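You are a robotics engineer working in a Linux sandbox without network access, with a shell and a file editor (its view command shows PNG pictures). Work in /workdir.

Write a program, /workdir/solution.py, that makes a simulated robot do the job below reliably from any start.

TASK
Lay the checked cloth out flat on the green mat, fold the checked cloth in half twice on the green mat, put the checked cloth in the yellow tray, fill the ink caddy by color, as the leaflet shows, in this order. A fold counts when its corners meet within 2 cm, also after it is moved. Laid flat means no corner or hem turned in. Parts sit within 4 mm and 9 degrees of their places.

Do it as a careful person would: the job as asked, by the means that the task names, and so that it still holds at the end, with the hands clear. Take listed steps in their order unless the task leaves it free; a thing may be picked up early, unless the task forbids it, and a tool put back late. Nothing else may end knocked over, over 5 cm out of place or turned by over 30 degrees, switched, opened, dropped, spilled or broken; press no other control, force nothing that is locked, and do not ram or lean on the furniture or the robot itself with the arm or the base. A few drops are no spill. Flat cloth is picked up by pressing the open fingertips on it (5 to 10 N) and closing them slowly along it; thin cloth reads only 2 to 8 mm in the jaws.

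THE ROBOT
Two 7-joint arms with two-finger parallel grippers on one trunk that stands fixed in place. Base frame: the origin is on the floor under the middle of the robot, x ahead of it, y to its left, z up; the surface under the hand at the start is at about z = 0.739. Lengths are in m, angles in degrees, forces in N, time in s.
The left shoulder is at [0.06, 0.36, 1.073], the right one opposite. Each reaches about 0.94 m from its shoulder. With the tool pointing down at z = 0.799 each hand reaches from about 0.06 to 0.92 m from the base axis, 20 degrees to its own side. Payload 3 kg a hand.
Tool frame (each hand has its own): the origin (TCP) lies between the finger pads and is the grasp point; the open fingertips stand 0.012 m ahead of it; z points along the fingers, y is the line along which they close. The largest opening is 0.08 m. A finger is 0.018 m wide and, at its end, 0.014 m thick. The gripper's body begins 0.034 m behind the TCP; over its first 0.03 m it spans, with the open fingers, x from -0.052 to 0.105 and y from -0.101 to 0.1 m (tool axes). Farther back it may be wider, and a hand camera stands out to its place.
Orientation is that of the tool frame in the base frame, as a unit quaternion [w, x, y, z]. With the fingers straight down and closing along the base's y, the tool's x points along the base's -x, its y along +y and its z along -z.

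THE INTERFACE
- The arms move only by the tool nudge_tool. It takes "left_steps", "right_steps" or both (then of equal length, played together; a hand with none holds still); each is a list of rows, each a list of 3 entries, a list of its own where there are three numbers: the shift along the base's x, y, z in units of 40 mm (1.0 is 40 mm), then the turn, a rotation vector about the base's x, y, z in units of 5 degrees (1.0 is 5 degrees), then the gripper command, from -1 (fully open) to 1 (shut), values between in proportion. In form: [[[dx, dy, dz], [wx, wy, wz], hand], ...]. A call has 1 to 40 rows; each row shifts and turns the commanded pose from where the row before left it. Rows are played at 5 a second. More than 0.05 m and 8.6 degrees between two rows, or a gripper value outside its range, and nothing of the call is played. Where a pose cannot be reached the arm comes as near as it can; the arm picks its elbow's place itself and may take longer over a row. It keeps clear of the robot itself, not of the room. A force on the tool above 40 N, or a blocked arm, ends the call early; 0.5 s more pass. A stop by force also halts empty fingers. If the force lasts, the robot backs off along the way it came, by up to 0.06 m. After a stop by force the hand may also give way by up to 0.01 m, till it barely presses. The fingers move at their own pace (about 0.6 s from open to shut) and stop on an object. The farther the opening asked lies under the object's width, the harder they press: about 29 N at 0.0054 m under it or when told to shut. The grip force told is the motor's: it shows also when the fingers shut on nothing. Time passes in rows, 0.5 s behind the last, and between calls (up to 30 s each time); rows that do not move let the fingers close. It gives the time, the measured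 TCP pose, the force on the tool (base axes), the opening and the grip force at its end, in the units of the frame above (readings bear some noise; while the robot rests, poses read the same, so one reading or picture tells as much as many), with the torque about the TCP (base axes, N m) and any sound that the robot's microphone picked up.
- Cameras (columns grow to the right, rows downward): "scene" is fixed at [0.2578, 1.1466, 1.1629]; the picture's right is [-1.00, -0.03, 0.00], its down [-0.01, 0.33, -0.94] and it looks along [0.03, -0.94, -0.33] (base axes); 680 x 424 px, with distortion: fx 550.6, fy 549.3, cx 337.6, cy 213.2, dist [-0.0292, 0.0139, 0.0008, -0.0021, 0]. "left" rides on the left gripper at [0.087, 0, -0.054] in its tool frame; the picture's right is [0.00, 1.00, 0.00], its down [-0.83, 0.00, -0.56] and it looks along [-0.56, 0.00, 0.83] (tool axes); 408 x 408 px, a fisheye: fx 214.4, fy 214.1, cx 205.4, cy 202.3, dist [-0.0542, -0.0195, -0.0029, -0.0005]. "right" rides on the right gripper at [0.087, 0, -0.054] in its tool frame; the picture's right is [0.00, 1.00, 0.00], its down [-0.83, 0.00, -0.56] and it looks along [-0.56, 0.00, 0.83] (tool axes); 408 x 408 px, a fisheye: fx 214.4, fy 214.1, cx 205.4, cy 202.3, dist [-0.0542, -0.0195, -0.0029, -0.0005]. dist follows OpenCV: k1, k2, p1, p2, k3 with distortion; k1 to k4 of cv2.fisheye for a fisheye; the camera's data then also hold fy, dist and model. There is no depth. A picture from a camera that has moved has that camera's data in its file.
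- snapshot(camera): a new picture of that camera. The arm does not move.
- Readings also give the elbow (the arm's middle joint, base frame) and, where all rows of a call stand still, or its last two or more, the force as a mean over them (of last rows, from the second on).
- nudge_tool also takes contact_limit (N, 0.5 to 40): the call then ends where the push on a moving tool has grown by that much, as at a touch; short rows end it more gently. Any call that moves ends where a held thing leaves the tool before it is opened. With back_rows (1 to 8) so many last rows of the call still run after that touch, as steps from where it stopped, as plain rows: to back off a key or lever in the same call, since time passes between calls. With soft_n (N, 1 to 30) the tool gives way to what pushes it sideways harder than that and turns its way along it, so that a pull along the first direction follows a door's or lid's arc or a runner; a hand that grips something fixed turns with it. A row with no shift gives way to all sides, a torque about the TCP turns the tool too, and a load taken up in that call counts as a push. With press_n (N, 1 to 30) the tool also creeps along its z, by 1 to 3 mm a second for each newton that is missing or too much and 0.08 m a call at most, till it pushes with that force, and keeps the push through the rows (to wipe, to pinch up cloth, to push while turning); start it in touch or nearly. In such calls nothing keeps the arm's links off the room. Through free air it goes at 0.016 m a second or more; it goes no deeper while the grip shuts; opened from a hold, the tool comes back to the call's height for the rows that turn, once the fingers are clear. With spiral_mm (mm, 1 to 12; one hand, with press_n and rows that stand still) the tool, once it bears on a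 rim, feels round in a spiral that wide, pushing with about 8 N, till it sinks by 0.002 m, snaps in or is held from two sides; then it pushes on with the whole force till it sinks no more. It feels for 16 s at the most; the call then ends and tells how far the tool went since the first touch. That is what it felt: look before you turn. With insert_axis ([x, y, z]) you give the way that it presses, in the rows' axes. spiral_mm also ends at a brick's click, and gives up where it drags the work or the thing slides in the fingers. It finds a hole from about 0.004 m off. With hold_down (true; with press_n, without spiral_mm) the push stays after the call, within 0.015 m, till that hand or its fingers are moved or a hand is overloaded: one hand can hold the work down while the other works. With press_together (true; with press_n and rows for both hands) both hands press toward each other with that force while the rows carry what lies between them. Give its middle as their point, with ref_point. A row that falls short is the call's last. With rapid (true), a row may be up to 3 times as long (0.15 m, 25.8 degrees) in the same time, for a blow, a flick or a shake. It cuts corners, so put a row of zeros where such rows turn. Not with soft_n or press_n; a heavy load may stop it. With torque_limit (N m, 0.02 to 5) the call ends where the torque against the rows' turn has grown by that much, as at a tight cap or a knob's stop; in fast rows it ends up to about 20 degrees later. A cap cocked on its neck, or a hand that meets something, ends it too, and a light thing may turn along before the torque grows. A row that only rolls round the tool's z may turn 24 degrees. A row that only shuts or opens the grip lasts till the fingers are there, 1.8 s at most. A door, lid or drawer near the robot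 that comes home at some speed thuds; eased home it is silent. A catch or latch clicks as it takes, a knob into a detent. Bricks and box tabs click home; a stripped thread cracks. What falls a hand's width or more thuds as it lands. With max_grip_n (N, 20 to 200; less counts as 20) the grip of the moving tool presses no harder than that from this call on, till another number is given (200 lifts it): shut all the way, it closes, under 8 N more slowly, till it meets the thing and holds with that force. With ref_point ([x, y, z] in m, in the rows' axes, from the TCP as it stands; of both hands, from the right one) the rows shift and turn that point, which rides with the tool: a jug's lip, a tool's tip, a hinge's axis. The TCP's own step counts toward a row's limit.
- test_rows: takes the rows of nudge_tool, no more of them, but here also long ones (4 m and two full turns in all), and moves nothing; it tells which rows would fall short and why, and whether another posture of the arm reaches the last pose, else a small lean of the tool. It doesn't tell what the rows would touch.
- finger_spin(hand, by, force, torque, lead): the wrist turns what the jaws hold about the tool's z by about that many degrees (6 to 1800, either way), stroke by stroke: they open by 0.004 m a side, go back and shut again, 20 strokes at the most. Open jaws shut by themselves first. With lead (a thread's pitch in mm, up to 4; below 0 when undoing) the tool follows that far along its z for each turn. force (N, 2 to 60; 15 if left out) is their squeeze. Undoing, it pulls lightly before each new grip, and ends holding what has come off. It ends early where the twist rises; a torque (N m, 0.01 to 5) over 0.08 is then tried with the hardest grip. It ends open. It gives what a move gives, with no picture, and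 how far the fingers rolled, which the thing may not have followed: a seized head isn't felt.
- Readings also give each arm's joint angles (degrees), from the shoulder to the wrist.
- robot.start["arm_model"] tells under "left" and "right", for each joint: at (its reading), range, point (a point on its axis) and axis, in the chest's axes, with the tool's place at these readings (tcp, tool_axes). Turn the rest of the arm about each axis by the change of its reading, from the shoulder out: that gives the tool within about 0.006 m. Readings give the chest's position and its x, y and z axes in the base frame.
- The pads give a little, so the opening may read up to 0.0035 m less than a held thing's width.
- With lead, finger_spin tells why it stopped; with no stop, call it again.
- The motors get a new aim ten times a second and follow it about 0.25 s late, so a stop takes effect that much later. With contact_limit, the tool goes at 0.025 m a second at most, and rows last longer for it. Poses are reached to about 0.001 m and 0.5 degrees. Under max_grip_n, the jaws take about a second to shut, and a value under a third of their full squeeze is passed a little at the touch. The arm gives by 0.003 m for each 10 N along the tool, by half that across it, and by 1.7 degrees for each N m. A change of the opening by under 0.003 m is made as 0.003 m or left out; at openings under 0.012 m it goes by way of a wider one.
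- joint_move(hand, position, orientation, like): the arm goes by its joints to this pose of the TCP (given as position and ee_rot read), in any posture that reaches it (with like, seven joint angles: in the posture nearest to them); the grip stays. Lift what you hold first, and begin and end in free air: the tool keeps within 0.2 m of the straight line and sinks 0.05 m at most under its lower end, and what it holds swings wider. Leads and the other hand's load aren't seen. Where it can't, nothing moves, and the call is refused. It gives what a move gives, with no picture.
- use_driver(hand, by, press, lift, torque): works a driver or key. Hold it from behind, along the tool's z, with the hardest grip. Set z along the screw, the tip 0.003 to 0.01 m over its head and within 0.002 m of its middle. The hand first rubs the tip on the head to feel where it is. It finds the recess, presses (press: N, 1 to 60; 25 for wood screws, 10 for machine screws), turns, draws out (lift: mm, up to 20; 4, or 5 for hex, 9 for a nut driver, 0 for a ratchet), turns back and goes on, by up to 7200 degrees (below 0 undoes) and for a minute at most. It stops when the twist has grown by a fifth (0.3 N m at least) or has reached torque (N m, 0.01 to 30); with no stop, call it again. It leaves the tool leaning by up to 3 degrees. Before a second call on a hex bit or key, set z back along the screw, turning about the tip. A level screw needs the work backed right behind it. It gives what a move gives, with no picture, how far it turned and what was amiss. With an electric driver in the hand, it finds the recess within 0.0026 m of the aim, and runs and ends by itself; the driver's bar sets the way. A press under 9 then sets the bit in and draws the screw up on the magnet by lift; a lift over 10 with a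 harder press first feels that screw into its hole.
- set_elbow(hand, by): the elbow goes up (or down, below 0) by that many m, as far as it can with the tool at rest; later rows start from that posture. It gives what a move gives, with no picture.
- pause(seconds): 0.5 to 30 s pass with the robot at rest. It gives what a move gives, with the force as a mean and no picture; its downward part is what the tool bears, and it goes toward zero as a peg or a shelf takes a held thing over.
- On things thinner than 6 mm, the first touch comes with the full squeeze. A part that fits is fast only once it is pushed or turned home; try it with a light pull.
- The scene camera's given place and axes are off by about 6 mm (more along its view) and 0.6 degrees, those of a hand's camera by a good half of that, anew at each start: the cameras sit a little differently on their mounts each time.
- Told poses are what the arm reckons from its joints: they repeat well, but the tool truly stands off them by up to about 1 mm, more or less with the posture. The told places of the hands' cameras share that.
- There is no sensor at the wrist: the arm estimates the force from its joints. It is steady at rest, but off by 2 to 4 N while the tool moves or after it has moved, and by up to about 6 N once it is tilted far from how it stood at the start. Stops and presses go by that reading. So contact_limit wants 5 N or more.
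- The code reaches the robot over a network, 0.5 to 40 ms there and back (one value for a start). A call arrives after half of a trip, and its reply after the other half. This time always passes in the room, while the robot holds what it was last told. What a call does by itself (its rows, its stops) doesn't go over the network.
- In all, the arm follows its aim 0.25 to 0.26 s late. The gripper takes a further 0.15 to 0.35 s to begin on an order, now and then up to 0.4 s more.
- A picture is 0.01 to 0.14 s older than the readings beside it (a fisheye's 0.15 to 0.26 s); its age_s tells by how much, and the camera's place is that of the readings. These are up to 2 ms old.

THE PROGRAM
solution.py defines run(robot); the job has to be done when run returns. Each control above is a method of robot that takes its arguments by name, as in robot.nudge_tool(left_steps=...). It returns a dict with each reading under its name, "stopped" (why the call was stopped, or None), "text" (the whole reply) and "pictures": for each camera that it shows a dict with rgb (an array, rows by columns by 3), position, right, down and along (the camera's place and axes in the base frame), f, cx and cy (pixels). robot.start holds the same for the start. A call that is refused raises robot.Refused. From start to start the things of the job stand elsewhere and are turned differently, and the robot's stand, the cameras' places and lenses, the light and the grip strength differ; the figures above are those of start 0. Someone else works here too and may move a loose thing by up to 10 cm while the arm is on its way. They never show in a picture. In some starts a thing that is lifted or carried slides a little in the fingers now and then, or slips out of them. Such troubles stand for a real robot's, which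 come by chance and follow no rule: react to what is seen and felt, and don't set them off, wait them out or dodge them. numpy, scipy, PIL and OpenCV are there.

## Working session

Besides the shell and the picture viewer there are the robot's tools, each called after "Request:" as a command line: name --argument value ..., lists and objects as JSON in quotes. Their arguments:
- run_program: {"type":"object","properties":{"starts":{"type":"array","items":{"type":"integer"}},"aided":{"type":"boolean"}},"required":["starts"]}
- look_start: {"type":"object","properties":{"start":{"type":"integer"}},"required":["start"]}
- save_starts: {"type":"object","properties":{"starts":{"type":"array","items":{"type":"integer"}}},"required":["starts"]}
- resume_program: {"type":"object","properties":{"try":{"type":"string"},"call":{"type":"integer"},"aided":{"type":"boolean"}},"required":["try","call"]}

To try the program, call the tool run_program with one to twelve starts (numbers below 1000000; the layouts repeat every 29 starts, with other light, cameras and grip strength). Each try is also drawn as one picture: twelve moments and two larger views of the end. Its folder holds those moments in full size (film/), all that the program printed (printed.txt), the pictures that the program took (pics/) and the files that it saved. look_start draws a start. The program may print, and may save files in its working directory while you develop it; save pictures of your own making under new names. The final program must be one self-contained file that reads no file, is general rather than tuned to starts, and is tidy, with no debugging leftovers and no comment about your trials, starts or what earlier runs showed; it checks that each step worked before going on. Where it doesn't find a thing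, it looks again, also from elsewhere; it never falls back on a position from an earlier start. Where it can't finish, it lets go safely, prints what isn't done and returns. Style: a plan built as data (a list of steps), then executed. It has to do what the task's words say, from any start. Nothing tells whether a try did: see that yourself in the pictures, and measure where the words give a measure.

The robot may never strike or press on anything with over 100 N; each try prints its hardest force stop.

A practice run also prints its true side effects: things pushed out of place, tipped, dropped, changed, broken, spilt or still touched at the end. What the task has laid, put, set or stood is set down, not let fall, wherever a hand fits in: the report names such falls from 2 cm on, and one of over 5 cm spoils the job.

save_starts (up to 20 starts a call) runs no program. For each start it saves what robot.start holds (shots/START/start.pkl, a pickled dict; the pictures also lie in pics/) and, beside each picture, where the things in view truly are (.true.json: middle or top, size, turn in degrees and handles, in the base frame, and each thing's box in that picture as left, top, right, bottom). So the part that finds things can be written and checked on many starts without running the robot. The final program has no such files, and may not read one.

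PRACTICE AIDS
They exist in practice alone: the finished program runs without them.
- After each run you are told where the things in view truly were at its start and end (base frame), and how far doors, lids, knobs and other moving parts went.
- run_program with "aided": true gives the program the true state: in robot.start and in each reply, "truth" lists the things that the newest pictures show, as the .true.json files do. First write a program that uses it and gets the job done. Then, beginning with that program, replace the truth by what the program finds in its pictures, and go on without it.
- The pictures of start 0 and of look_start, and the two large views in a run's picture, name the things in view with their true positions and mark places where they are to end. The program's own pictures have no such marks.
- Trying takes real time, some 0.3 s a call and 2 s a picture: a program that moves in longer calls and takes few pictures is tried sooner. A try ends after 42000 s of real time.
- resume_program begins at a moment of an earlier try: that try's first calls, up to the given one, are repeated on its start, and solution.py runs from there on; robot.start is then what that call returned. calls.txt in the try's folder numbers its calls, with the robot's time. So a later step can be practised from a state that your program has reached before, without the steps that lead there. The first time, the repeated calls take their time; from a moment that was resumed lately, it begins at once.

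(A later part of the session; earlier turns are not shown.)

```bash
cd /workdir && cat src/30_arms.py src/40_table.py
```

```text
# ---------------------------------------------------------------- arms

class Arms:
    """Moves the two hands by absolute poses and openings, and takes their cameras' pictures."""
    ROW_TIME = 0.2
    WRIST_BACK, WRIST_ASIDE = 0.207, 0.088
    STRETCH_RANGE = (0.235, 0.712)

    def __init__(self, robot):
        self.robot = robot
        self.state = robot.start
        chest = np.array(robot.start["chest position"])
        self.shoulder = {h: chest + [0.06, 0.36 * SIDE[h], 0.0] for h in HANDS}
        self.asked_opening = {h: FULL_OPENING for h in HANDS}
        self.mount = {h: np.zeros(6) for h in HANDS}

    def pose(self, hand):
        w, x, y, z = self.state[hand + "_ee_rot"]
        return Pose(np.array(self.state[hand + "_position"]), Rotation.from_quat([x, y, z, w]))

    def opening(self, hand):
        return self.state[hand + "_opening"]

    def picture(self, hand):
        data = self.robot.snapshot(camera=hand)["pictures"][hand]
        return Picture(data, self.pose(hand), self.opening(hand), self.mount[hand])

    def bearing(self, hand, xy):
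        return angle_of(np.asarray(xy)[:2] - self.shoulder[hand][:2])

    def twist(self, hand, pose):
        """How far the wrist is rolled from the middle of its range."""
        return wrap(pose.yaw - self.bearing(hand, pose.p) + 45 * SIDE[hand])

    def reserve(self, hand, *poses):
        """How much reach is left at the worst of the poses; below 0 where one is out of reach."""
        least = np.inf
        for pose in poses:
            x, y, z = pose.r.inv().apply(self.shoulder[hand] - pose.p)
            stretch = np.hypot(np.hypot(x, y) - self.WRIST_ASIDE, z + self.WRIST_BACK)
            least = min(least, stretch - self.STRETCH_RANGE[0], self.STRETCH_RANGE[1] - stretch,
                        (152 - abs(self.twist(hand, pose))) * 0.004)
        return least

    def within_reach(self, hand, pose, reserve=0.02):
        """The pose, shifted along the line from the shoulder as little as it takes to reach it."""
        outward = at(heading(self.bearing(hand, pose.p)), 0)
        options = (pose.shifted(outward * shift) for shift in sorted(np.arange(-100, 60) * 0.005, key=abs))
        return next((option for option in options if self.reserve(hand, option) >= reserve), pose)

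    @staticmethod
    def row(last, pose, opening):
        return [((pose.p - last.p) / 0.04).tolist(), ((pose.r * last.r.inv()).as_rotvec(degrees=True) / 5).tolist(),
                float(np.clip(1 - 2 * opening / FULL_OPENING, -1, 1))]

    def can_reach(self, hand, poses):
        """Whether the robot says that the hand gets through all the poses."""
        rows = [self.row(last, pose, self.asked_opening[hand]) for last, pose in zip([self.pose(hand)] + poses, poses)]
        return "fall short" not in self.robot.test_rows(**{hand + "_steps": rows})["text"]

    def play(self, tracks, **options):
        """Plays a list of (pose, opening) for each hand, a row for each entry. Tells why it stopped, if it did."""
        rows = {}
        for hand, track in tracks.items():
            before = [self.pose(hand)] + [pose for pose, _ in track]
            rows[hand] = [self.row(last, *entry) for last, entry in zip(before, track)]
            self.asked_opening[hand] = track[-1][1]
        for first in range(0, max(map(len, rows.values())), 40):
            steps = {hand + "_steps": rows[hand][first:first + 40] for hand in rows}
            self.state = self.robot.nudge_tool(**steps, **options)
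            if self.state["stopped"]:
                break
        return self.state["stopped"]

    def between(self, hand, start, goal, share):
        """A pose on the way to the goal, with the wrist rolling the way round that its range allows."""
        roll = (self.twist(hand, goal) - self.twist(hand, start)
                + wrap(self.bearing(hand, goal.p) - self.bearing(hand, start.p)))
        if abs(wrap(goal.yaw - start.yaw)) < 20:
            roll = wrap(goal.yaw - start.yaw)
        pose = start.towards(Pose(goal.p, turn(UP, -roll) * goal.r), share)
        return Pose(pose.p, turn(UP, roll * share) * pose.r)

    def glide(self, goals, speed=0.2, opening=None, **options):
        """One straight move of each given hand, easing off at the end. Tells why it stopped, if it did."""
        starts = {hand: self.pose(hand) for hand in goals}
        rows = 1.0
        for hand, goal in goals.items():
            distance, angle = starts[hand].gap(self.between(hand, starts[hand], goal, 0.1))
            rows = max(rows, 10 * distance / (speed * self.ROW_TIME), 10 * angle / 7.5)
        pace = np.ones(int(np.ceil(rows)))
        if speed > 0.06 and rows > 1:
            pace = np.r_[0.5, pace[1:], 0.45, 0.15]
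        shares = np.cumsum(pace) / pace.sum()
        return self.play({hand: [(self.between(hand, starts[hand], goal, share),
                                  self.asked_opening[hand] if opening is None else opening) for share in shares]
                          for hand, goal in goals.items()}, **options)

    def move(self, goals, speed=0.2, opening=None, within=0.004):
        """Brings each given hand to its goal, or raises Trouble."""
        for _ in range(3):
            stopped = self.glide(goals, speed, opening)
            gaps = np.array([self.pose(hand).gap(goal) for hand, goal in goals.items()]).max(0)
            if gaps[0] <= within and gaps[1] <= 0.5 + 400 * within:
                return
            if stopped and "force" in stopped:
                raise Trouble("a hand met something on its way")
        if gaps[0] > within + 0.006 or gaps[1] > 5:
            raise Trouble("a hand cannot reach its goal")

    def lift(self, hands, height, speed=0.15):
        self.move({hand: self.pose(hand).raised(height) for hand in hands}, speed, within=0.01)

    def set_opening(self, hands, opening, **options):
        return self.play({hand: [(self.pose(hand), opening)] for hand in hands}, **options)

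    def swing_elbow_out(self, hand):
        """Close to the shoulder, the arm presses steadily only with its elbow low."""
        above = self.state[hand + "_elbow"][2] - self.shoulder[hand][2]
        if np.linalg.norm((self.pose(hand).p - self.shoulder[hand])[:2]) < 0.42 and above > 0.18:
            self.state = self.robot.set_elbow(hand=hand, by=0.16 - above)

    def is_wound_up(self, hand, way):
        """Whether a joint would come near the end of its range on the way."""
        start, angles = self.pose(hand), self.state[hand + "_joint angles"]
        if abs(angles[0] + wrap(self.bearing(hand, way[-1].p) - self.bearing(hand, start.p))) > 160:
            return True
        return angles[5] < 5 and not self.can_reach(hand, [
            self.between(hand, last, pose, share) for last, pose in zip([start] + way, way) for share in (0.33, 0.67, 1.0)])

    def unwind(self, hand, pose):
        """Brings the hand to the pose by the arm's joints, with the elbow up over the shoulder."""
        self.state = self.robot.joint_move(hand=hand, position=pose.p.tolist(), like=[0, 0, 0, 130, 0, 55, 0],
                                           orientation=np.roll(pose.r.as_quat(), 1).tolist())

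    def touch_down(self, hand, goal, force=5.0, speed=0.015):
        """Goes slowly towards the goal until the hand meets something; tells whether it did."""
        return bool(self.glide({hand: goal}, speed, contact_limit=force))


# ---------------------------------------------------------------- colours

def greenness(rgb):
    red, green, blue = np.moveaxis(rgb, -1, 0)
    return np.where(green > 0.95 * blue, (green - red) / (green + red + 12), 0.0)


def redness(rgb):
    red, green, blue = np.moveaxis(rgb, -1, 0)
    return (red - green - np.maximum(green - blue, 0)) / (red + green + 12)


def yellowness(rgb):
    red, green, blue = np.moveaxis(rgb, -1, 0)
    return (np.minimum(red, green) - blue - 0.5 * np.abs(red - green)) / (green + blue + 12)


def blueness(rgb):
    red, green, blue = np.moveaxis(rgb, -1, 0)
    return np.where(blue > green, (blue - red) / (blue + red + 12), 0.0)


def without_cast(rgb, bare_table):
    """The colours rescaled so that the bare table, which covers much of the given mask, is grey."""
    samples = rgb[bare_table]
    if len(samples) < 30:
        return rgb
    paleness = samples.min(1)
    pale = samples[paleness >= np.percentile(paleness, 60)]
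    unclipped = pale[pale.max(1) < 250]
    white = np.median(unclipped if len(unclipped) > 0.2 * len(pale) else pale, 0) + 1
    return rgb * (white.mean() / white)


# ---------------------------------------------------------------- table and mat

MAT_SIZE = np.array([0.37, 0.41])
MAT_THICKNESS = 0.002
LEAFLET_SLOPE = 1.7


def rough_mat(pictures):
    """The mat's place from its green, or None where too little of it shows."""
    grid = Grid(Rect(np.array([0.62, 0.0]), np.array([1.0, 2.0]), 0.0), 0.005)
    green, other = np.zeros(grid.shape, bool), np.zeros(grid.shape, bool)
    for picture in pictures:
        rgb, seen = picture.colours(at(grid.xy, ROUGH_TABLE_Z))
        green |= seen & (greenness(rgb) > 0.15)
        other |= seen & ~grid.closed(redness(rgb) > 0.2, 0.02)
    patches = grid.patches(grid.opened(green, 0.01), 0.4 * MAT_SIZE.prod())
    if not patches:
        return None
    votes = cv2.GaussianBlur(np.where(patches[0], 1.0, -1.0 * other), (0, 0), 1.0)
    spots = Grid(Rect(np.zeros(2), MAT_SIZE, 0.0), 0.005).xy
    box = Rect.around(grid.xy[patches[0]]).seen_along(0)

    def placed(v):
        return Rect(box.centre + v[:2] / 100, MAT_SIZE, box.yaw + v[2])

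    return placed(minimize(lambda v: -grid.read(votes, placed(v).world(spots)).mean(), np.zeros(3),
                           method="Nelder-Mead", options={"initial_simplex": np.vstack([np.zeros(3), np.eye(3)])}).x)


def mat_edge_pixels(picture):
    """Where the mat's green meets the bare table, to a fraction of a pixel."""
    rgb = cv2.GaussianBlur(picture.rgb, (0, 0), 0.8)
    green = ndimage.binary_opening(greenness(rgb) > 0.13, iterations=2)
    spoilt = ndimage.binary_dilation((redness(rgb) > 0.2) | (picture.clear == 0), iterations=7)
    rim = np.argwhere(green & ~ndimage.binary_erosion(green) & ~spoilt)
    outward = -np.stack(np.gradient(ndimage.gaussian_filter(green * 1.0, 2.5)), -1)[tuple(rim.T)]
    outward /= np.maximum(np.linalg.norm(outward, axis=1, keepdims=True), 1e-9)
    steps = np.linspace(-3.5, 4.5, 17)
    profile = ndimage.map_coordinates(rgb[..., 0], (rim + steps[:, None, None] * outward).T, order=1)
    dark, light = profile[:, :1], profile[:, -1:]
    rise = np.clip((profile - dark) / np.maximum(light - dark, 1), 0, 1)
    edge = rim + outward * (steps[-1] + 0.25 - 0.5 * rise.sum(1, keepdims=True))
    return edge[light[:, 0] > 1.8 * dark[:, 0], ::-1]


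class Table:
    """Knows where the mat lies and how high, and brings the hands and their cameras about over it."""

    def __init__(self, arms):
        self.arms = arms
        self.mat = self.edge = None
        self.mat_z = ROUGH_TABLE_Z + MAT_THICKNESS

    @property
    def z(self):
        return self.mat_z - MAT_THICKNESS

    def shortfall(self, hand, spots, r):
        """How much reach the hand lacks to work at all the spots with this orientation."""
        poses = [on_tips(xy, self.mat_z + height, r) for xy in spots for height in (0.0, 0.1)]
        return max(0.018 - self.arms.reserve(hand, *poses), 0.0)

    def leaning(self, hand, spots, yaw, lean=0.0):
        """The orientation along yaw, as near to the given lean as lets the hand work at all the spots."""
        leans = sorted(range(-40, 23, 2), key=lambda other: abs(other - lean))
        return min((facing(yaw, other) for other in leans), key=lambda r: self.shortfall(hand, spots, r))

    def stance(self, spots, yaws, hands=HANDS):
        """The hand that suits work at the spots best, and its orientation at each: along one of the yaws or against it."""
        def strain(option):
            hand, rs = option
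            twist = max(abs(self.arms.twist(hand, on_tips(xy, self.z, r))) for xy, r in zip(spots, rs))
            distance = np.linalg.norm(np.mean(spots, 0) - self.arms.shoulder[hand][:2])
            return (max(200 * self.shortfall(hand, [xy], r) + 8 * (1 + r.apply(UP)[2]) for xy, r in zip(spots, rs))
                    + (twist / 150) ** 2 + abs(distance - 0.5))

        return min(((hand, [self.leaning(hand, [xy], yaw + flip) for xy in spots])
                    for hand, yaw, flip in product(hands, yaws, (0, 180))), key=strain)

    def rest_pose(self, hand, clear_of):
        """A place for an idle hand, up and well to its own side of the given point."""
        aside = np.clip(SIDE[hand] * clear_of[1] + 0.42, 0.30, 0.85)
        xy = np.array([0.38, SIDE[hand] * aside])
        return Pose(at(xy, self.z + 0.27), facing(self.arms.bearing(hand, xy)))

    def make_room(self, hand, xy):
        """Takes the other hand out of the way of work at xy."""
        other = OTHER[hand]
        now, rest = self.arms.pose(other), self.rest_pose(other, xy)
        if SIDE[other] * (rest.p[1] - now.p[1]) > 0.07:
            self.travel({other: rest})

    def withdraw(self):
        self.travel({hand: self.rest_pose(hand, self.mat.centre) for hand in HANDS}, FULL_OPENING, clearance=0.15)

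    def hands_clear(self):
        return all(self.arms.pose(hand).p[2] > self.z + 0.15 for hand in HANDS)

    def travel(self, goals, opening=None, clearance=0.11, speed=0.24):
        """Takes hands to their goals, keeping that high over the table on the way."""
        def lifted(pose):
            return pose.raised(max(0.0, self.z + clearance - pose.p[2]))

        arms = self.arms
        if any(arms.pose(hand).p[2] < self.z + clearance - 0.01 for hand in goals):
            arms.move({hand: lifted(arms.pose(hand)) for hand in goals}, speed, within=0.01)
        for hand, goal in goals.items():
            if arms.asked_opening[hand] and arms.is_wound_up(hand, self.way_to(hand, lifted(goal))):
                self.unwind(hand)
            for pose in self.way_to(hand, lifted(goal))[:-1]:
                arms.move({hand: pose}, speed, within=0.02)
        arms.move({hand: lifted(pose) for hand, pose in goals.items()}, speed, opening, within=0.008)
        if any(pose.p[2] < self.z + clearance for pose in goals.values()):
            arms.move(goals, min(speed, 0.15))

    def unwind(self, hand):
        ahead = Pose(at(self.arms.shoulder[hand][:2] + [0.44, 0.0], self.z + 0.3), facing(0))
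        self.make_room(hand, ahead.p)
        self.arms.glide({hand: Pose(ahead.p, self.arms.pose(hand).r)})
        self.arms.unwind(hand, ahead)

    def way_to(self, hand, goal):
        """The poses that lead to the goal. Where the straight way leaves the arm's reach, the hand turns at an easy distance."""
        arms, start = self.arms, self.arms.pose(hand)
        if arms.reserve(hand, *(arms.between(hand, start, goal, share) for share in np.linspace(0.1, 0.9, 9))) >= 0:
            return [goal]
        easy = arms.shoulder[hand][:2] + 0.55 * heading(arms.bearing(hand, (start.p + goal.p) / 2))
        return [Pose(at(easy, max(start.p[2], goal.p[2])), r) for r in (start.r, goal.r)] + [goal]

    def short_of_leaflet(self, pose):
        """The pose, drawn back as far as it takes to keep the gripper off the leaflet, which leans behind the mat."""
        corners = pose.p + pose.r.apply(BODY_CORNERS)
        x, y = self.mat.local(corners).T
        excess = (x - MAT_SIZE[0] / 2 - (corners[:, 2] - self.z) / LEAFLET_SLOPE).max() + 0.02
        return pose.shifted(at(self.mat.axes[0], 0) * -excess) if excess > 0 and y.min() < 0.19 else pose

    def look_from(self, hand, pose):
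        pose = self.arms.within_reach(hand, self.short_of_leaflet(pose))
        self.make_room(hand, pose.p)
        self.travel({hand: pose}, FULL_OPENING if self.arms.asked_opening[hand] else 0.0)
        return self.arms.picture(hand)

    def look_at(self, hand, xy, height, yaw=None, lean=-12.0):
        """A picture of the spot xy from about that height."""
        yaw = self.arms.bearing(hand, xy) if yaw is None else yaw
        eye = at(xy - heading(yaw) * 0.05 * height, self.z + height)
        poses = [Pose(eye - r.apply(CAMERA), r) for r in (facing(yaw, lean + more) for more in (0, 7, 14))]
        return self.look_from(hand, max(poses, key=lambda pose: min(self.arms.reserve(hand, pose), 0.02)))

    def nearer_hand(self, xy):
        return min(HANDS, key=lambda hand: abs(np.linalg.norm(xy - self.arms.shoulder[hand][:2]) - 0.45))

    def find_mat(self):
        arms = self.arms
        pictures = [arms.picture(hand) for hand in HANDS]
        for aside in (0.22, 0.6, None):
            self.mat = rough_mat(pictures)
            if self.mat is not None:
                return
            if aside is not None:
                self.travel({h: Pose(np.array([0.45, aside * SIDE[h], 1.15]), facing(0)) for h in HANDS})
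                pictures += [arms.picture(hand) for hand in HANDS]
        raise Trouble("the green mat is not to be seen")

    def survey(self):
        """Finds the mat, feels its height, and learns from its edges how the cameras sit on the hands."""
        self.find_mat()
        feeler = self.nearer_hand(self.mat.centre)
        views = {}
        for hand in (OTHER[feeler], feeler):
            bearing = self.arms.bearing(hand, self.mat.centre)
            views[hand] = [self.look_at(hand, self.mat.centre, height, bearing + swing * SIDE[hand], lean)
                           for height, swing, lean in ((0.24, 50, -20), (0.32, 0, -10), (0.18, -30, 5),
                                                       (0.22, -100, -15))]
        self.fit_cameras(views, height_felt=False)
        self.feel_mat(feeler, views[feeler])
        self.fit_cameras(views, height_felt=True)
        self.find_edge()

    def find_edge(self):
        """Finds how far before the mat's middle the table ends."""
        spot = self.mat.world([-MAT_SIZE[0] / 2, 0.0])
        band = Grid(Rect(spot - self.mat.axes[0] * 0.045, np.array([0.08, 0.36]), self.mat.yaw), 0.001)
        rgb, seen = plan_view([self.look_at(self.nearer_hand(spot), spot, 0.22, self.mat.yaw)], band, self.z)
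        rise = np.percentile(np.gradient(rgb.min(-1), axis=0) * seen, 65, axis=1)
        self.edge = self.mat.local(band.xy[ndimage.gaussian_filter1d(rise, 1.0).argmax(), 0])[0]

    def feel_mat(self, hand, pictures):
        grid = Grid(self.mat, 0.005)
        rgb, _ = plan_view(pictures, grid, self.mat_z)
        room = ndimage.distance_transform_edt(np.pad(grid.closed(greenness(rgb) > 0.12, 0.005), 1))[1:-1, 1:-1]
        spot = grid.world(np.unravel_index(room.argmax(), room.shape))
        pose = Pose(at(spot, self.mat_z + FINGERTIP), facing(self.arms.pose(hand).yaw))
        self.travel({hand: pose.raised(0.018)}, opening=0.02)
        if not self.arms.touch_down(hand, pose.raised(-0.02)):
            raise Trouble("the mat is not where it was seen")
        self.mat_z = self.arms.pose(hand).p[2] - FINGERTIP
        self.arms.lift([hand], 0.1)

    def fit_cameras(self, views, height_felt):
        edges = {hand: [mat_edge_pixels(picture) for picture in views[hand]] for hand in HANDS}

        def unpack(v):
            mat = Rect(self.mat.centre + v[:2] * 0.01, MAT_SIZE + v[4] * 0.001, self.mat.yaw + v[2])
            z = self.mat_z + (0.0 if height_felt else v[3] * 0.01)
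            return mat, z, dict(zip(HANDS, v[5:].reshape(2, 6) * MOUNT_SPREAD))

        def misses(v):
            mat, z, mounts = unpack(v)
            out = []
            for hand in HANDS:
                for picture, pixels in zip(views[hand], edges[hand]):
                    picture.remount(mounts[hand])
                    points = picture.on_level(pixels, z)
                    pixel_size = ((points - picture.eye) ** 2).sum(1) / (picture.eye[2] - z) / picture.focal[0]
                    out.append(mat.inset(points) / pixel_size)
            return np.concatenate(out)

        v = np.zeros(17)
        for gate, scale in ((15.0, 2.0), (2.0, 0.4)):
            near = np.abs(misses(v)) < gate
            if near.sum() < 600:
                raise Trouble("the mat's edges are not to be made out")
            v = least_squares(lambda v: np.r_[misses(v)[near], 0.3 * v], v, loss="soft_l1", f_scale=scale).x
        self.mat, self.mat_z, self.arms.mount = unpack(v)
```

```bash
cd /workdir && cat src/70_parts.py | sed -n 1,305p
```

```text
# ---------------------------------------------------------------- seeing the caddy and its parts

COLOURS = ("pink", "yellow", "blue")
WHITE, WOOD, GREEN, DARK, OWN, AIR = range(3, 9)
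USUAL_PAINTS = np.array([[200, 125, 150], [180, 150, 30], [40, 60, 130], [160, 160, 160], [135, 100, 68],
                         [55, 110, 75]], np.float32)
CADDY_SIZE = np.array([0.158, 0.17])
CADDY_HEIGHT = 0.022
POCKET_DEPTH = 0.009
COLUMNS = (0.054, 0.0, -0.054)
BAR_ROWS = (0.0305, -0.0225)
BAR_SIZE = np.array([0.008, 0.032])
FINE, COARSE = 0.0005, 0.0012


class Kind:
    """A part's shape about its middle. The profile runs from the foot up: height, half width, paint up to there."""

    def __init__(self, name, row, grip, profile, square=False):
        self.name, self.row, self.square = name, row, square
        levels, self.halves, paints = np.array(profile).T
        self.height, self.width = levels[-1], 2 * self.halves.max()
        self.levels, self.grip, self.paints = levels - self.height / 2, grip - self.height / 2, paints.astype(int)
        around = heading(np.arange(0, 360, 22.5)).T
        around /= self.half_width(around)[:, None]
        self.surface = np.concatenate([at(around * self.width_at(level) / 2, level)
                                       for level in np.linspace(self.levels[0], self.levels[-1], 8)])
        self.radius = np.linalg.norm(self.surface, axis=1).max()

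    def width_at(self, level):
        return 2 * np.interp(level, self.levels, self.halves, 0, 0)

    def half_width(self, local):
        x, y = local[..., 0], local[..., 1]
        return np.maximum(np.abs(x), np.abs(y)) if self.square else np.hypot(x, y)

    def contains(self, local):
        return self.half_width(local) < self.width_at(local[..., 2]) / 2

    def paint_at(self, local):
        paints = self.paints[np.clip(np.searchsorted(self.levels, local[..., 2]), 0, len(self.levels) - 1)]
        if self.square:
            paints[(local[..., 2] > 0) & (np.abs(np.hypot(local[..., 0], local[..., 1]) - 0.0068) < 0.002)] = WHITE
        return np.where(self.contains(local), paints, AIR)

    def rest_height(self, r):
        return -r.apply(self.surface)[:, 2].min()

    def standing(self):
        return [turn(UP, yaw) for yaw in range(0, 90 if self.square else 1, 15)]

    def fallen(self):
        tilts = {90: 360, 180: 90} if self.square else {62: 360, 92: 360}
        return [turn(UP, yaw) * turn([0, 1, 0], tilt) for tilt, period in tilts.items() for yaw in range(0, period, 20)]


REFILL = Kind("refill", row=0.054, grip=0.029, profile=[
    (0, 0.011, OWN), (0.011, 0.011, OWN), (0.026, 0.011, WHITE), (0.0335, 0.011, OWN), (0.039, 0.007, OWN),
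    (0.0495, 0.007, WHITE), (0.060, 0.0025, WHITE)])
DAUBER = Kind("dauber", row=0.004, grip=0.038, profile=[
    (0, 0.014, OWN), (0.0065, 0.014, OWN), (0.0115, 0.014, WOOD), (0.019, 0.0085, WOOD), (0.0335, 0.011, OWN),
    (0.045, 0.011, OWN), (0.052, 0.006, OWN)])
CUBE = Kind("cube", row=-0.051, grip=0.0245, square=True, profile=[
    (0, 0.016, DARK), (0.007, 0.0165, DARK), (0.018, 0.0165, OWN), (0.021, 0.015, OWN)])
KINDS = (REFILL, DAUBER, CUBE)


@dataclass(eq=False)
class Part:
    """The pose is that of the part's middle; None while its place is unknown."""
    kind: Kind
    colour: int
    pose: Pose = None

    @property
    def name(self):
        return f"{COLOURS[self.colour]} {self.kind.name}"

    @property
    def pocket(self):
        return np.array([self.kind.row, COLUMNS[self.colour]])

    @property
    def axis(self):
        return self.pose.r.apply(UP)

    @property
    def tilt(self):
        return np.degrees(np.arccos(np.clip(self.axis[2], -1, 1)))

    @property
    def upright(self):
        return self.tilt < 8

    def surface(self):
        return self.pose.p + self.pose.r.apply(self.kind.surface)


def chroma(rgb):
    """A colour's hue as a direction and its strength as a length."""
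    red, green, blue = np.moveaxis(rgb, -1, 0)
    return np.stack([1.5 * (red - green), blue - green], -1) / (rgb.max(-1, keepdims=True) + 8)


def edge_field(image, faint):
    """Each pixel's edge as a vector at twice its angle, which comes near length 1 well above the faint slope."""
    down, right = np.gradient(image.astype(np.float32), axis=(0, 1))
    doubled = np.stack([(down ** 2 - right ** 2).sum(-1), 2 * (down * right).sum(-1)], -1)
    return doubled / ((down ** 2 + right ** 2).sum(-1, keepdims=True) + np.float32(faint ** 2))


def caddy_paints(local):
    """The paints of the empty caddy's top, at points in its own axes."""
    paints = np.where((np.abs(local) < CADDY_SIZE / 2).all(-1), WOOD, WHITE)
    for colour, column in enumerate(COLUMNS):
        for row in BAR_ROWS:
            paints[(np.abs(local - [row, column]) < BAR_SIZE / 2).all(-1)] = colour
        for kind in KINDS:
            paints[kind.half_width(local - [kind.row, column]) < kind.width / 2 + 0.001] = colour
    return paints


@cache
def caddy_edges(swing):
    """The edges of the caddy's top when it is turned by swing: the crosswise ones and the lengthwise ones."""
    paints = caddy_paints(Grid(Rect(np.zeros(2), CADDY_SIZE + 0.008, -swing), FINE).xy)
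    lines = edge_field(cv2.GaussianBlur((paints == WOOD) * 1.0, (0, 0), 1.5)[..., None], 0.6)
    return lines * (lines[..., :1] > 0), lines * (lines[..., :1] < 0)


def rough_caddy(table, picture):
    """The caddy's place from its pattern, and the colours that the paints have in this light; None if it isn't seen."""
    grid = Grid(Rect(picture.eye[:2], np.full(2, 0.6), table.mat.yaw), 0.003)
    rgb, seen = picture.colours(at(grid.xy, table.z + CADDY_HEIGHT))
    shades = chroma(without_cast(rgb, seen))
    shades[~seen] = 0
    best, caddy = 0.55, None
    for yaw in table.mat.yaw + np.arange(-180, 180, 3):
        patch = Grid(Rect(np.zeros(2), np.full(2, 0.201), table.mat.yaw - yaw), grid.cell)
        match = cv2.matchTemplate(shades, chroma(USUAL_PAINTS)[caddy_paints(patch.xy)], cv2.TM_CCOEFF_NORMED)
        if match.max() > best:
            corner = np.array(np.unravel_index(match.argmax(), match.shape))
            best, caddy = match.max(), Rect(grid.world(corner + (patch.shape[0] - 1) / 2), CADDY_SIZE, yaw)
    if caddy is None:
        return None
    paints = caddy_paints(caddy.local(grid.xy))
    near = seen & (caddy.inset(grid.xy) > -0.03) & (table.mat.inset(grid.xy) < -0.005)
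    samples = [rgb[grid.grown(near & (paints == paint), -0.003)] for paint in range(GREEN)]
    if min(map(len, samples)) < 20:
        return None
    palette = np.array([np.median(sample, 0) for sample in samples])
    return caddy, np.vstack([palette, USUAL_PAINTS[GREEN] * palette[WHITE] / USUAL_PAINTS[WHITE]])


class View:
    """A picture read as paints: for each pixel, how much it looks like each of them or like its surroundings."""

    def __init__(self, picture, palette):
        self.picture = picture
        balance = palette[WHITE].mean() / palette[WHITE]
        rgb = cv2.GaussianBlur(picture.rgb, (0, 0), 0.7) * balance
        self.tones = np.log(rgb + 20)
        shades, pure = chroma(rgb), chroma(palette * balance)[:, None, None]
        strength = np.clip((shades * pure).sum(-1) / ((pure ** 2).sum(-1) + 1e-6), 0.75, 1.4)
        surroundings = chroma(cv2.medianBlur(picture.rgb.astype(np.uint8), 141) * balance)
        distances = ((shades - np.concatenate([strength[..., None] * pure, surroundings[None]])) ** 2).sum(-1)
        dark = np.clip(2.5 - 12 * rgb.max(-1) / np.percentile(rgb[picture.clear > 0], 85), 0, 1)
        *looks, self.plain = np.exp((distances.min(0) - distances) / 0.025) * (1 - dark)
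        self.looks = np.array([*looks, dark], np.float32)
        self.free = self.gains = None

    def expect(self, paints, others=()):
        """Sets what each paint would explain beyond the expected ones, leaving out what other parts cover."""
        free = np.ones(self.plain.shape, np.uint8)
        for part in others:
            cv2.fillConvexPoly(free, cv2.convexHull(np.round(self.picture.pixels(part.surface())).astype(np.int32)), 0)
        self.free = cv2.erode(free, None, iterations=2) * self.picture.clear
        expected = np.take_along_axis(self.looks, np.broadcast_to(paints, free.shape)[None], 0)[0]
        self.gains = (self.looks - np.maximum(expected, self.plain)) * self.free
        self.gains[WHITE] = 0
        return self

    def expect_bare(self, table, caddy, others=()):
        pixels = np.stack(np.indices(self.plain.shape)[::-1], -1)
        paints = caddy_paints(caddy.local(self.picture.on_level(pixels, table.z + CADDY_HEIGHT)))
        ground = self.picture.on_level(pixels, table.z)
        paints[(paints == WHITE) & (caddy.inset(ground) > 0)] = WOOD
        paints[(paints == WHITE) & (table.mat.inset(ground) > 0)] = GREEN
        return self.expect(paints, others)

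    def read(self, image, points):
        return cv2.remap(image.astype(np.float32), self.picture.pixels(points).astype(np.float32), None, cv2.INTER_LINEAR)

    def blots(self, colour, z):
        """The spots of the level z where this colour shows and is not expected."""
        found = ndimage.binary_opening(self.gains[colour] > 0.4)
        count, _, stats, middles = cv2.connectedComponentsWithStats(found.astype(np.uint8))
        spots = self.picture.on_level(middles[1:][stats[1:, cv2.CC_STAT_AREA] > 40], z)
        return spots[np.linalg.norm(spots - self.picture.eye, axis=1) < 1.45 * (self.picture.eye[2] - z), :2]

    def fit_caddy(self, caddy, z):
        """The caddy's place near the given one, and the share of its lengthwise or crosswise edges, if less, that show."""
        grid = Grid(Rect(caddy.centre, CADDY_SIZE + 0.022, caddy.yaw), FINE)
        free = self.read(self.free, at(grid.xy, z))
        edges = edge_field(self.read(self.tones, at(grid.xy, z)), 0.08) * free[..., None]
        fits = []
        for swing in np.arange(-3, 3.1, 0.5):
            shares = np.array([cv2.matchTemplate(edges, lines, cv2.TM_CCORR)
                               / (cv2.matchTemplate(free, np.linalg.norm(lines, axis=-1), cv2.TM_CCORR) + 25)
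                               for lines in caddy_edges(swing)])
            both = shares.mean(0)
            peak = ndimage.center_of_mass(np.exp((both - both.max()) / 0.02))
            moved = Rect(caddy.world((peak - (np.array(both.shape) - 1) / 2) * FINE), CADDY_SIZE, caddy.yaw + swing)
            fits.append((both.max(), moved, shares.min(0).flat[both.argmax()]))
        return max(fits, key=lambda fit: fit[0])[1:]


class Window:
    """A small square of a view about a point, in which a part's drawing is tried at many places at once."""

    def __init__(self, view, centre, half, cell):
        self.eye, self.centre, self.cell = view.picture.eye, centre, cell
        self.along = unit(centre - self.eye)
        across = unit(np.cross(self.along, view.picture.axes[:, 1]))
        self.axes = np.array([across, np.cross(self.along, across)])
        points = self.points(half)
        self.free = view.read(view.free, points)
        self.gains = [view.read(gain, points) for gain in view.gains]
        self.blur = max(0.7, np.linalg.norm(centre - self.eye) / view.picture.focal[0] / cell)
        self.edges = edge_field(view.read(view.tones, points), 0.05 / self.blur) * self.free[..., None]

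    def points(self, half):
        steps = np.arange(-round(half / self.cell), round(half / self.cell) + 1) * self.cell
        return self.centre + np.stack(np.meshgrid(steps, steps, indexing="ij"), -1) @ self.axes

    def drawing(self, kind, r):
        """The paints that the part would show at the window's centre."""
        points = self.points(kind.radius + 0.003)
        rays = (points - self.eye) / np.linalg.norm(self.centre - self.eye) @ r.as_matrix()
        points = (points - self.centre) @ r.as_matrix()
        depths = np.full(points.shape[:2] + (1,), kind.radius)
        for depth in np.arange(kind.radius, -kind.radius, -self.cell):
            depths[kind.contains(points + depth * rays)] = depth
        return kind.paint_at(points + depths * rays)

    def evidence(self, part, r, middles):
        """For each place of the part's middle: painted area borne out and in view, outline borne out and in view."""
        paints = self.drawing(part.kind, r)
        masks = {paint: (paints == paint).astype(np.float32) for paint in (OWN, WOOD, DARK, WHITE, AIR)}
        lines = edge_field(cv2.GaussianBlur(np.dstack(list(masks.values())), (0, 0), self.blur), 1 / self.blur)

        def tried(image, pattern):
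            return cv2.matchTemplate(image, pattern, cv2.TM_CCORR) * self.cell ** 2

        painted = sum(tried(self.gains[part.colour if paint == OWN else paint], masks[paint]) for paint in (OWN, WOOD, DARK))
        totals = [painted, tried(self.free, masks[OWN] + masks[WOOD] + masks[DARK]),
                  tried(self.edges, lines), tried(self.free, np.linalg.norm(lines, axis=-1))]
        rays = middles - self.eye
        shifts = rays * ((self.centre - self.eye) @ self.along / (rays @ self.along))[:, None] @ self.axes.T
        index = shifts / self.cell + (len(painted) - 1) / 2
        return np.array([ndimage.map_coordinates(total, index.T, order=1, mode="nearest") for total in totals])


@dataclass
class Match:
    """How well a pose explains the pictures: the shares of the part's paint and of its outline that they bear out."""
    pose: Pose
    paint: float
    outline: float

    @property
    def score(self):
        return 0.3 * self.paint + self.outline


def best_match(views, part, turns, xy, floor, reach, cell):
    """The best of the part's poses that rest on the floor within reach of xy, turned in one of the given ways."""
    spots = Grid(Rect(xy, np.full(2, 2 * reach), 0.0), 0.7 * cell).xy.reshape(-1, 2)
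    centre = at(xy, floor + part.kind.rest_height(turns[0]))
    windows = [Window(view, centre, part.kind.radius + 1.5 * reach + 0.008, cell) for view in views]
    windows = [window for window in windows if window.free.mean() > 0.1] or windows[:1]
    matches = []
    for r in turns:
        middles = at(spots, floor + part.kind.rest_height(r))
        area, shown, outline, drawn = sum(window.evidence(part, r, middles) for window in windows)
        tries = Match(None, area / (shown + 5e-5), outline / (drawn + 5e-6))
        k = tries.score.argmax()
        matches.append(Match(Pose(middles[k], r), tries.paint[k], tries.outline[k]))
    return max(matches, key=lambda match: match.score)


def refined(views, part, match, floor, cell):
    """The match improved by small turns of the part."""
    for step in (8.0, 4.0, 2.0):
        r = match.pose.r
        swings = [turn(UP, 0)]
        if part.kind.square or r.apply(UP)[2] < 0.99:
            swings += [turn(UP, step), turn(UP, -step)]
        if not part.kind.square and r.apply(UP)[2] < 0.99:
            swings += [turn(np.cross(UP, r.apply(UP)), angle) for angle in (step, -step)]
        if len(swings) > 1 or step == 2.0:
            match = best_match(views, part, [swing * r for swing in swings], match.pose.p[:2], floor, 0.004, cell)
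    return match
```

```bash
cd /workdir && grep -n "force" runs/117_start17/moves.txt | head; grep -n "" runs/117_start17/moves.txt | sed -n 20,40p | cut -c1-220; cat exp/dev.py | head -70
```

```text
14:33.6 29 survey.feel_mat.touch_down.glide {'contact_limit': 5.0} ('left', 13, array([0.5503, 0.1467, 0.7313]), array([0.5514, 0.1468, 0.7521]), '0.3', 0.0203, 0.1, [0.5, -1.4, 1.6], [0.5, 35.5, 19.6, 126.0, -29.8, 23.0, -76.8]) ["stopped in row 8 (left hand): the force on the tool changed by as much as was asked; the commanded pose now lies on the row's line, as far along as the tool got"]
21:52.9 46 slide.land.touch_down.glide {'contact_limit': 5.0} ('left', 7, array([0.435 , 0.4496, 0.7381]), array([0.4351, 0.4497, 0.7511]), '0.2', 0.0704, 0.0, [0.4, -1.7, 1.3], [-94.3, 56.1, 62.8, 146.6, -90.9, 47.6, -45.6]) ["stopped in row 5 (left hand): the force on the tool changed by as much as was asked; the commanded pose now lies on the row's line, as far along as the tool got"]
23:56.7 58 lay_flat.push_over_step._w.slide {'press_n': 8} ('left', 5, array([0.4194, 0.3859, 0.7509]), array([0.4186, 0.391 , 0.7512]), '1.7', 0.0659, 0.1, [0.6, 2.3, 1.8], [-88.8, 55.0, 63.2, 150.6, -93.6, 47.8, -21.7]) ['stopped in row 5 (left hand): the force on the tool passed its limit at 54 N (the readings are from after the stop); the commanded pose is now the measured one']
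30:69.7 74 slide.land.touch_down.glide {'contact_limit': 5.0} ('left', 7, array([0.5456, 0.3384, 0.7401]), array([0.5449, 0.3381, 0.7536]), '0.5', 0.012, 0.0, [0.8, -0.9, 0.6], [-66.4, 59.8, 61.2, 130.3, -81.8, 49.8, -23.5]) ["stopped in row 5 (left hand): the force on the tool changed by as much as was asked; the commanded pose now lies on the row's line, as far along as the tool got"]
44:95.4 114 slide.land.touch_down.glide {'contact_limit': 5.0} ('left', 7, array([0.5692, 0.3119, 0.7401]), array([0.57  , 0.3114, 0.7535]), '0.6', 0.0117, 0.0, [0.3, -2.5, 2.0], [-56.6, 55.6, 56.4, 125.8, -74.9, 45.3, 3.1]) ["stopped in row 5 (left hand): the force on the tool changed by as much as was asked; the commanded pose now lies on the row's line, as far along as the tool got"]
45:97.0 118 slide.land.touch_down.glide {'contact_limit': 5.0} ('right', 8, array([0.6152, 0.0747, 0.7401]), array([0.6155, 0.0747, 0.7537]), '0.4', 0.0115, 0.1, [-0.3, -0.6, 1.5], [25.3, 54.7, 15.2, 85.4, -18.4, 42.1, -52.8]) ["stopped in row 6 (right hand): the force on the tool changed by as much as was asked; the commanded pose now lies on the row's line, as far along as the tool got"]
59:123.5 144 pinch.land.touch_down.glide {'contact_limit': 5.0} ('left', 7, array([0.5571, 0.2855, 0.7415]), array([0.5574, 0.2852, 0.7547]), '0.3', 0.0438, 0.0, [-0.6, -0.7, 1.2], [-62.6, 62.9, 60.3, 128.0, -75.4, 43.0, -40.2]) ["stopped in row 4 (left hand): the force on the tool changed by as much as was asked; the commanded pose now lies on the row's line, as far along as the tool got"]
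60:125.0 147 pinch.land.touch_down.glide {'contact_limit': 5.0} ('right', 8, array([0.5558, 0.109 , 0.7415]), array([0.5563, 0.1093, 0.7546]), '0.2', 0.0435, 0.1, [2.3, -1.3, 0.7], [29.7, 49.1, 13.6, 98.4, -5.7, 27.1, -46.7]) ["stopped in row 5 (right hand): the force on the tool changed by as much as was asked; the commanded pose now lies on the row's line, as far along as the tool got"]
83:178.7 235 slide.land.touch_down.glide {'contact_limit': 5.0} ('left', 8, array([0.5238, 0.1981, 0.7401]), array([0.524 , 0.1984, 0.7541]), '0.1', 0.0698, 0.0, [1.9, 0.0, 0.6], [-41.8, 50.4, 53.5, 129.8, -72.3, 40.6, 68.5]) ["stopped in row 5 (left hand): the force on the tool changed by as much as was asked; the commanded pose now lies on the row's line, as far along as the tool got"]
106:234.4 321 slide.land.touch_down.glide {'contact_limit': 5.0} ('left', 8, array([0.5554, 0.0822, 0.7401]), array([0.5552, 0.0816, 0.7561]), '0.3', 0.0701, 0.1, [0.4, -0.8, -0.9], [-3.8, 41.7, 30.5, 118.4, -41.7, 30.6, 103.1]) ["stopped in row 4 (left hand): the force on the tool changed by as much as was asked; the commanded pose now lies on the row's line, as far along as the tool got"]
20:51.4 42 slide.land.move.glide {} ('left', 2, array([0.435 , 0.4496, 0.7591]), array([0.4348, 0.4487, 0.7588]), '0.2', 0.0704, 0.1, [0.0, -1.4, 0.2], [-95.0, 54.8, 63.9, 147.2, -89.1, 47.1, -46.5]) []
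21:52.9 46 slide.land.touch_down.glide {'contact_limit': 5.0} ('left', 7, array([0.435 , 0.4496, 0.7381]), array([0.4351, 0.4497, 0.7511]), '0.2', 0.0704, 0.0, [0.4, -1.7, 1.3], [-94.3, 56.1, 62.8, 146.6, -90.9, 47.6, -4
22:54.6 51 lay_flat.push_over_step._w.slide {'press_n': 8} ('left', 6, array([0.4189, 0.4136, 0.7511]), array([0.4201, 0.4141, 0.7509]), '0.1', 0.0634, 0.2, [1.4, 1.3, 7.3], [-92.2, 55.2, 63.0, 150.0, -93.2, 47.2, -24.4]
23:56.7 58 lay_flat.push_over_step._w.slide {'press_n': 8} ('left', 5, array([0.4194, 0.3859, 0.7509]), array([0.4186, 0.391 , 0.7512]), '1.7', 0.0659, 0.1, [0.6, 2.3, 1.8], [-88.8, 55.0, 63.2, 150.6, -93.6, 47.8, -21.7]
24:58.2 63 slide.lift.move.glide {} ('left', 1, array([0.4186, 0.391 , 0.7792]), array([0.4187, 0.3906, 0.7788]), '0.5', 0.0659, 0.0, [-0.5, -1.2, -1.4], [-92.6, 51.7, 68.9, 152.8, -88.1, 47.8, -23.8]) []
25:59.6 66 look_from.travel.move.glide {} ('left', 4, array([0.4187, 0.3906, 0.8471]), array([0.419 , 0.3905, 0.8474]), '0.0', 0.0659, 0.1, [0.3, -2.2, -1.3], [-104.8, 48.8, 86.2, 156.6, -74.6, 52.0, -30.9]) []
26:62.7 67 look_from.travel.move.glide {} ('left', 13, array([0.5434, 0.5104, 0.9662]), array([0.5434, 0.5103, 0.9664]), '0.3', 0.08, 0.0, [-0.1, -1.5, -1.1], [-92.5, 38.0, 83.8, 122.0, -40.8, 73.1, 14.0]) []
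27:66.0 70 hover.travel.move.glide {} ('left', 13, array([0.5456, 0.3384, 0.8271]), array([0.5458, 0.3386, 0.8269]), '0.3', 0.012, 0.0, [-0.3, -1.8, -0.7], [-73.7, 54.9, 72.5, 133.6, -72.3, 55.0, -28.5]) []
28:67.3 71 hover.travel.move.glide {} ('left', 4, array([0.5456, 0.3384, 0.7801]), array([0.5458, 0.3387, 0.7806]), '0.2', 0.012, 0.0, [-0.1, -1.0, -1.8], [-68.7, 57.5, 64.9, 131.6, -77.6, 51.4, -26.0]) []
29:68.3 72 slide.land.move.glide {} ('left', 2, array([0.5456, 0.3384, 0.7611]), array([0.5448, 0.3383, 0.7603]), '0.5', 0.012, 0.0, [-0.5, -2.0, -1.7], [-67.2, 59.3, 62.2, 130.8, -81.1, 50.2, -23.8]) []
30:69.7 74 slide.land.touch_down.glide {'contact_limit': 5.0} ('left', 7, array([0.5456, 0.3384, 0.7401]), array([0.5449, 0.3381, 0.7536]), '0.5', 0.012, 0.0, [0.8, -0.9, 0.6], [-66.4, 59.8, 61.2, 130.3, -81.8, 49.8, -23
31:72.0 81 lay_flat.draw_onto_mat._w.slide {'press_n': 8} ('left', 9, array([0.547 , 0.2532, 0.7536]), array([0.5474, 0.2534, 0.7534]), '0.4', 0.012, 0.0, [-1.7, 0.6, 7.3], [-55.2, 60.9, 61.2, 127.7, -80.6, 51.0, -19.3])
32:74.3 88 lay_flat.draw_onto_mat._w.slide {'press_n': 8} ('left', 9, array([0.5484, 0.168 , 0.7534]), array([0.5497, 0.1676, 0.7533]), '0.5', 0.012, 0.0, [-0.5, 1.0, 9.1], [-43.0, 62.9, 61.1, 122.5, -78.5, 53.0, -15.6])
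33:76.6 93 lay_flat.draw_onto_mat._w.slide {'press_n': 8} ('left', 9, array([0.5498, 0.0827, 0.7533]), array([0.5495, 0.0832, 0.7533]), '0.3', 0.012, 0.1, [-2.4, 0.6, 7.2], [-31.1, 65.1, 60.6, 115.7, -77.0, 54.3, -13.6])
34:78.8 98 lay_flat.draw_onto_mat._w.slide {'press_n': 8} ('left', 8, array([0.6269, 0.054 , 0.7533]), array([0.6268, 0.0527, 0.7534]), '0.3', 0.012, 0.0, [-2.4, 0.1, 8.3], [-21.8, 70.4, 59.1, 97.7, -71.6, 58.2, -22.8]) 
35:79.5 101 slide.lift.move.glide {} ('left', 1, array([0.6268, 0.0527, 0.7814]), array([0.6264, 0.0532, 0.7781]), '0.2', 0.012, 0.0, [0.2, -1.8, -1.7], [-23.0, 67.9, 60.7, 99.2, -69.6, 59.1, -23.2]) []
36:80.8 103 look_from.travel.move.glide {} ('left', 4, array([0.6264, 0.0532, 0.8471]), array([0.6262, 0.0534, 0.8467]), '0.1', 0.012, 0.1, [-1.4, -2.1, -2.2], [-26.2, 62.6, 66.6, 101.3, -64.8, 63.8, -24.5]) []
37:84.1 105 look_from.travel.move.glide {} ('left', 14, array([0.5833, 0.2033, 0.9662]), array([0.5833, 0.2034, 0.9665]), '0.4', 0.0797, 0.0, [1.5, -1.2, -0.7], [-51.7, 39.7, 76.3, 114.2, -34.9, 71.5, 41.7]) []
38:85.0 106 look_from.travel.move.glide {} ('left', 1, array([0.5699, 0.1971, 0.9362]), array([0.5705, 0.1965, 0.9362]), '0.4', 0.0797, 0.1, [-2.1, -1.8, -0.3], [-50.1, 40.0, 73.7, 117.6, -36.4, 67.5, 44.0]) []
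39:86.5 107 look_from.travel.move.glide {} ('left', 5, array([0.6699, 0.1987, 0.9362]), array([0.6696, 0.1991, 0.9358]), '0.1', 0.0797, 0.2, [-2.0, -1.6, -0.1], [-34.9, 49.8, 63.5, 94.0, -39.6, 76.7, 38.7]) []
40:90.3 110 square_up.travel.move.glide {} ('left', 15, array([0.5692, 0.3619, 0.8721]), array([0.5687, 0.3617, 0.8715]), '0.2', 0.0797, 0.1, [0.8, -1.9, -1.1], [-75.1, 46.2, 74.6, 131.0, -60.2, 53.1, -9.3]) ('right', 15
# ---- development hooks
import pickle, os, time, sys, traceback
_T0 = time.time(); _N = [0]; TRUTH = {}
np.set_printoptions(precision=4, suppress=True, linewidth=200)
def log(*a):
    with open('log.txt', 'a') as f: print(*a, file=f)
_picture = Arms.picture
def _pic(self, hand):
    o = self.robot.snapshot(camera=hand)
    for t in o.get('truth') or []: TRUTH.setdefault(t['name'], {}).update(t)
    p = Picture(o["pictures"][hand], self.pose(hand), self.opening(hand), self.mount[hand])
    names = [f.name for f in traceback.extract_stack()[:-1] if f.filename == __file__ or 'solution' in f.filename]
    names = [n for n in names if n not in ('run', 'look_at', 'look_from', '<listcomp>', '<lambda>', '_w')]
    _N[0] += 1; p.number = _N[0]
    pickle.dump(dict(o, tool=(p.tool.p, p.tool.r.as_quat()), opening=p.opening, mount=self.mount[hand], clock=self.state['clock'], table=getattr(self, 'tab', None) and self.tab.mat and (self.tab.mat.centre, self.tab.mat.size, self.tab.mat.yaw, self.tab.mat_z)),
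                open('snap%03d_%s_%s.pkl' % (_N[0], hand[0], '.'.join(names[-2:])), 'wb'))
    return p
Arms.picture = _pic
_play = Arms.play
def _pl(self, tracks, **k):
    s = _play(self, tracks, **k)
    extra = [l for l in self.state['text'].split('\n') if not l.startswith(('stops so far', 'left_', 'right_', 'chest', 'clock', 'left joints', 'right joints'))]
    with open('moves.txt', 'a') as f:
        print('%.1f' % self.state['clock'], '%.0f' % (time.time() - _T0), '.'.join(x.name for x in traceback.extract_stack()[-5:-1]), k, *[(h, len(t), t[-1][0].p, self.pose(h).p, '%.1f' % self.pose(h).gap(t[-1][0])[1], self.opening(h), self.state[h + '_gripper_force'], self.state[h + '_contact_force'], self.state[h + '_joint angles']) for h, t in tracks.items()], extra, file=f)
    if extra and 'as much as was asked' not in extra[0] and not ('press_n' in k and 'left the tool' in extra[0]): log('   !! %.1f' % self.state['clock'], '.'.join(x.name for x in traceback.extract_stack()[-4:-1]), ' | '.join(extra)[:110])
    return s
Arms.play = _pl
_tinit = Table.__init__
def _ti(self, arms): _tinit(self, arms); arms.tab = self
Table.__init__ = _ti
_survey = Table.survey
def _sv(self):
    key = '/workdir/exp/cal_%s.pkl' % os.getcwd().split('start')[-1]
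    if self.arms.robot.start.get('clock', 1) > 0:
        c, s, y, self.mat_z, self.arms.mount = pickle.load(open(key, 'rb')); self.mat = Rect(c, s, y); self.edge = -0.2045
        self.arms.asked_opening = {h: self.arms.opening(h) if self.arms.state[h + '_gripper_force'] < 2 else 0 for h in HANDS}
        return
    _survey(self)
    pickle.dump((self.mat.centre, self.mat.size, self.mat.yaw, self.mat_z, self.arms.mount), open(key, 'wb'))
    log('survey', self.mat, '%.4f' % self.mat_z, self.arms.mount, TRUTH.get('green mat'))
Table.survey = _sv
def true_cloth():
    return np.array(TRUTH['checked cloth']['own_corners']) if 'checked cloth' in TRUTH else None
def mm(v): return str((np.asarray(v) * 1000).round().astype(int).tolist()).replace(' ', '')
def variant():
    k = int(open('/workdir/exp/k').read()); open('/workdir/exp/k', 'w').write(str(k + 1)); return k
def scene(a, tag='', focus=None, zoom=70, quietly=False):
    o = a.robot.snapshot(camera='scene')
    for t in o.get('truth') or []: TRUTH.setdefault(t['name'], {}).update(t)
    _N[0] += 1
    c = TRUTH.get('checked cloth')
    if focus is None and c: focus = np.array(c['centre']) + [0, 0, 0.02]
    pickle.dump(dict(o, focus=focus, zoom=zoom), open('snap%03d_s_%s.pkl' % (_N[0], tag), 'wb'))
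    if c and tag and not quietly: log('  #%d %s' % (_N[0], tag), (true_cloth() * 1000).round().astype(int).tolist(), 'top', c['top_z'], 'open', c['lies_open'])
    return true_cloth()
def quiet(f):
    def _w(robot):
        try: f(robot)
        except Exception as e:
            open('crash.txt', 'w').write(traceback.format_exc()); print('CRASH', repr(e), [(x.name, x.lineno) for x in traceback.extract_tb(e.__traceback__)[-4:]])
    return _w
def fold_report():
    c = true_cloth() * 1000
    m, t = TRUTH['green mat'], TRUTH.get('yellow tray')
    ref = t if t and np.linalg.norm(c.mean(0)[:2] / 1000 - (t.get('centre') or t['top'])[:2]) < 0.14 else m
    c = np.c_[Rect(np.zeros(2), 0, wrap(ref['yaw'], 90)).local(c), c[:, 2]]
    D = np.linalg.norm(c[:, None] - c, axis=-1); P = np.linalg.norm((c[:, None] - c)[..., :2], axis=-1)
    if D.max() < 90: return 'ALL4 %.0f ' % D.max() + mm((c[[2, 3, 0]] - c[1]) / 1000) + ' x%.0f' % c[0, 0]
    for pairs in (((0, 1), (3, 2)), ((0, 3), (1, 2))):
        if max(D[p] for p in pairs) < 90: return 'HALF ' + mm([(c[i] - c[j]) / 1000 for i, j in pairs])
```

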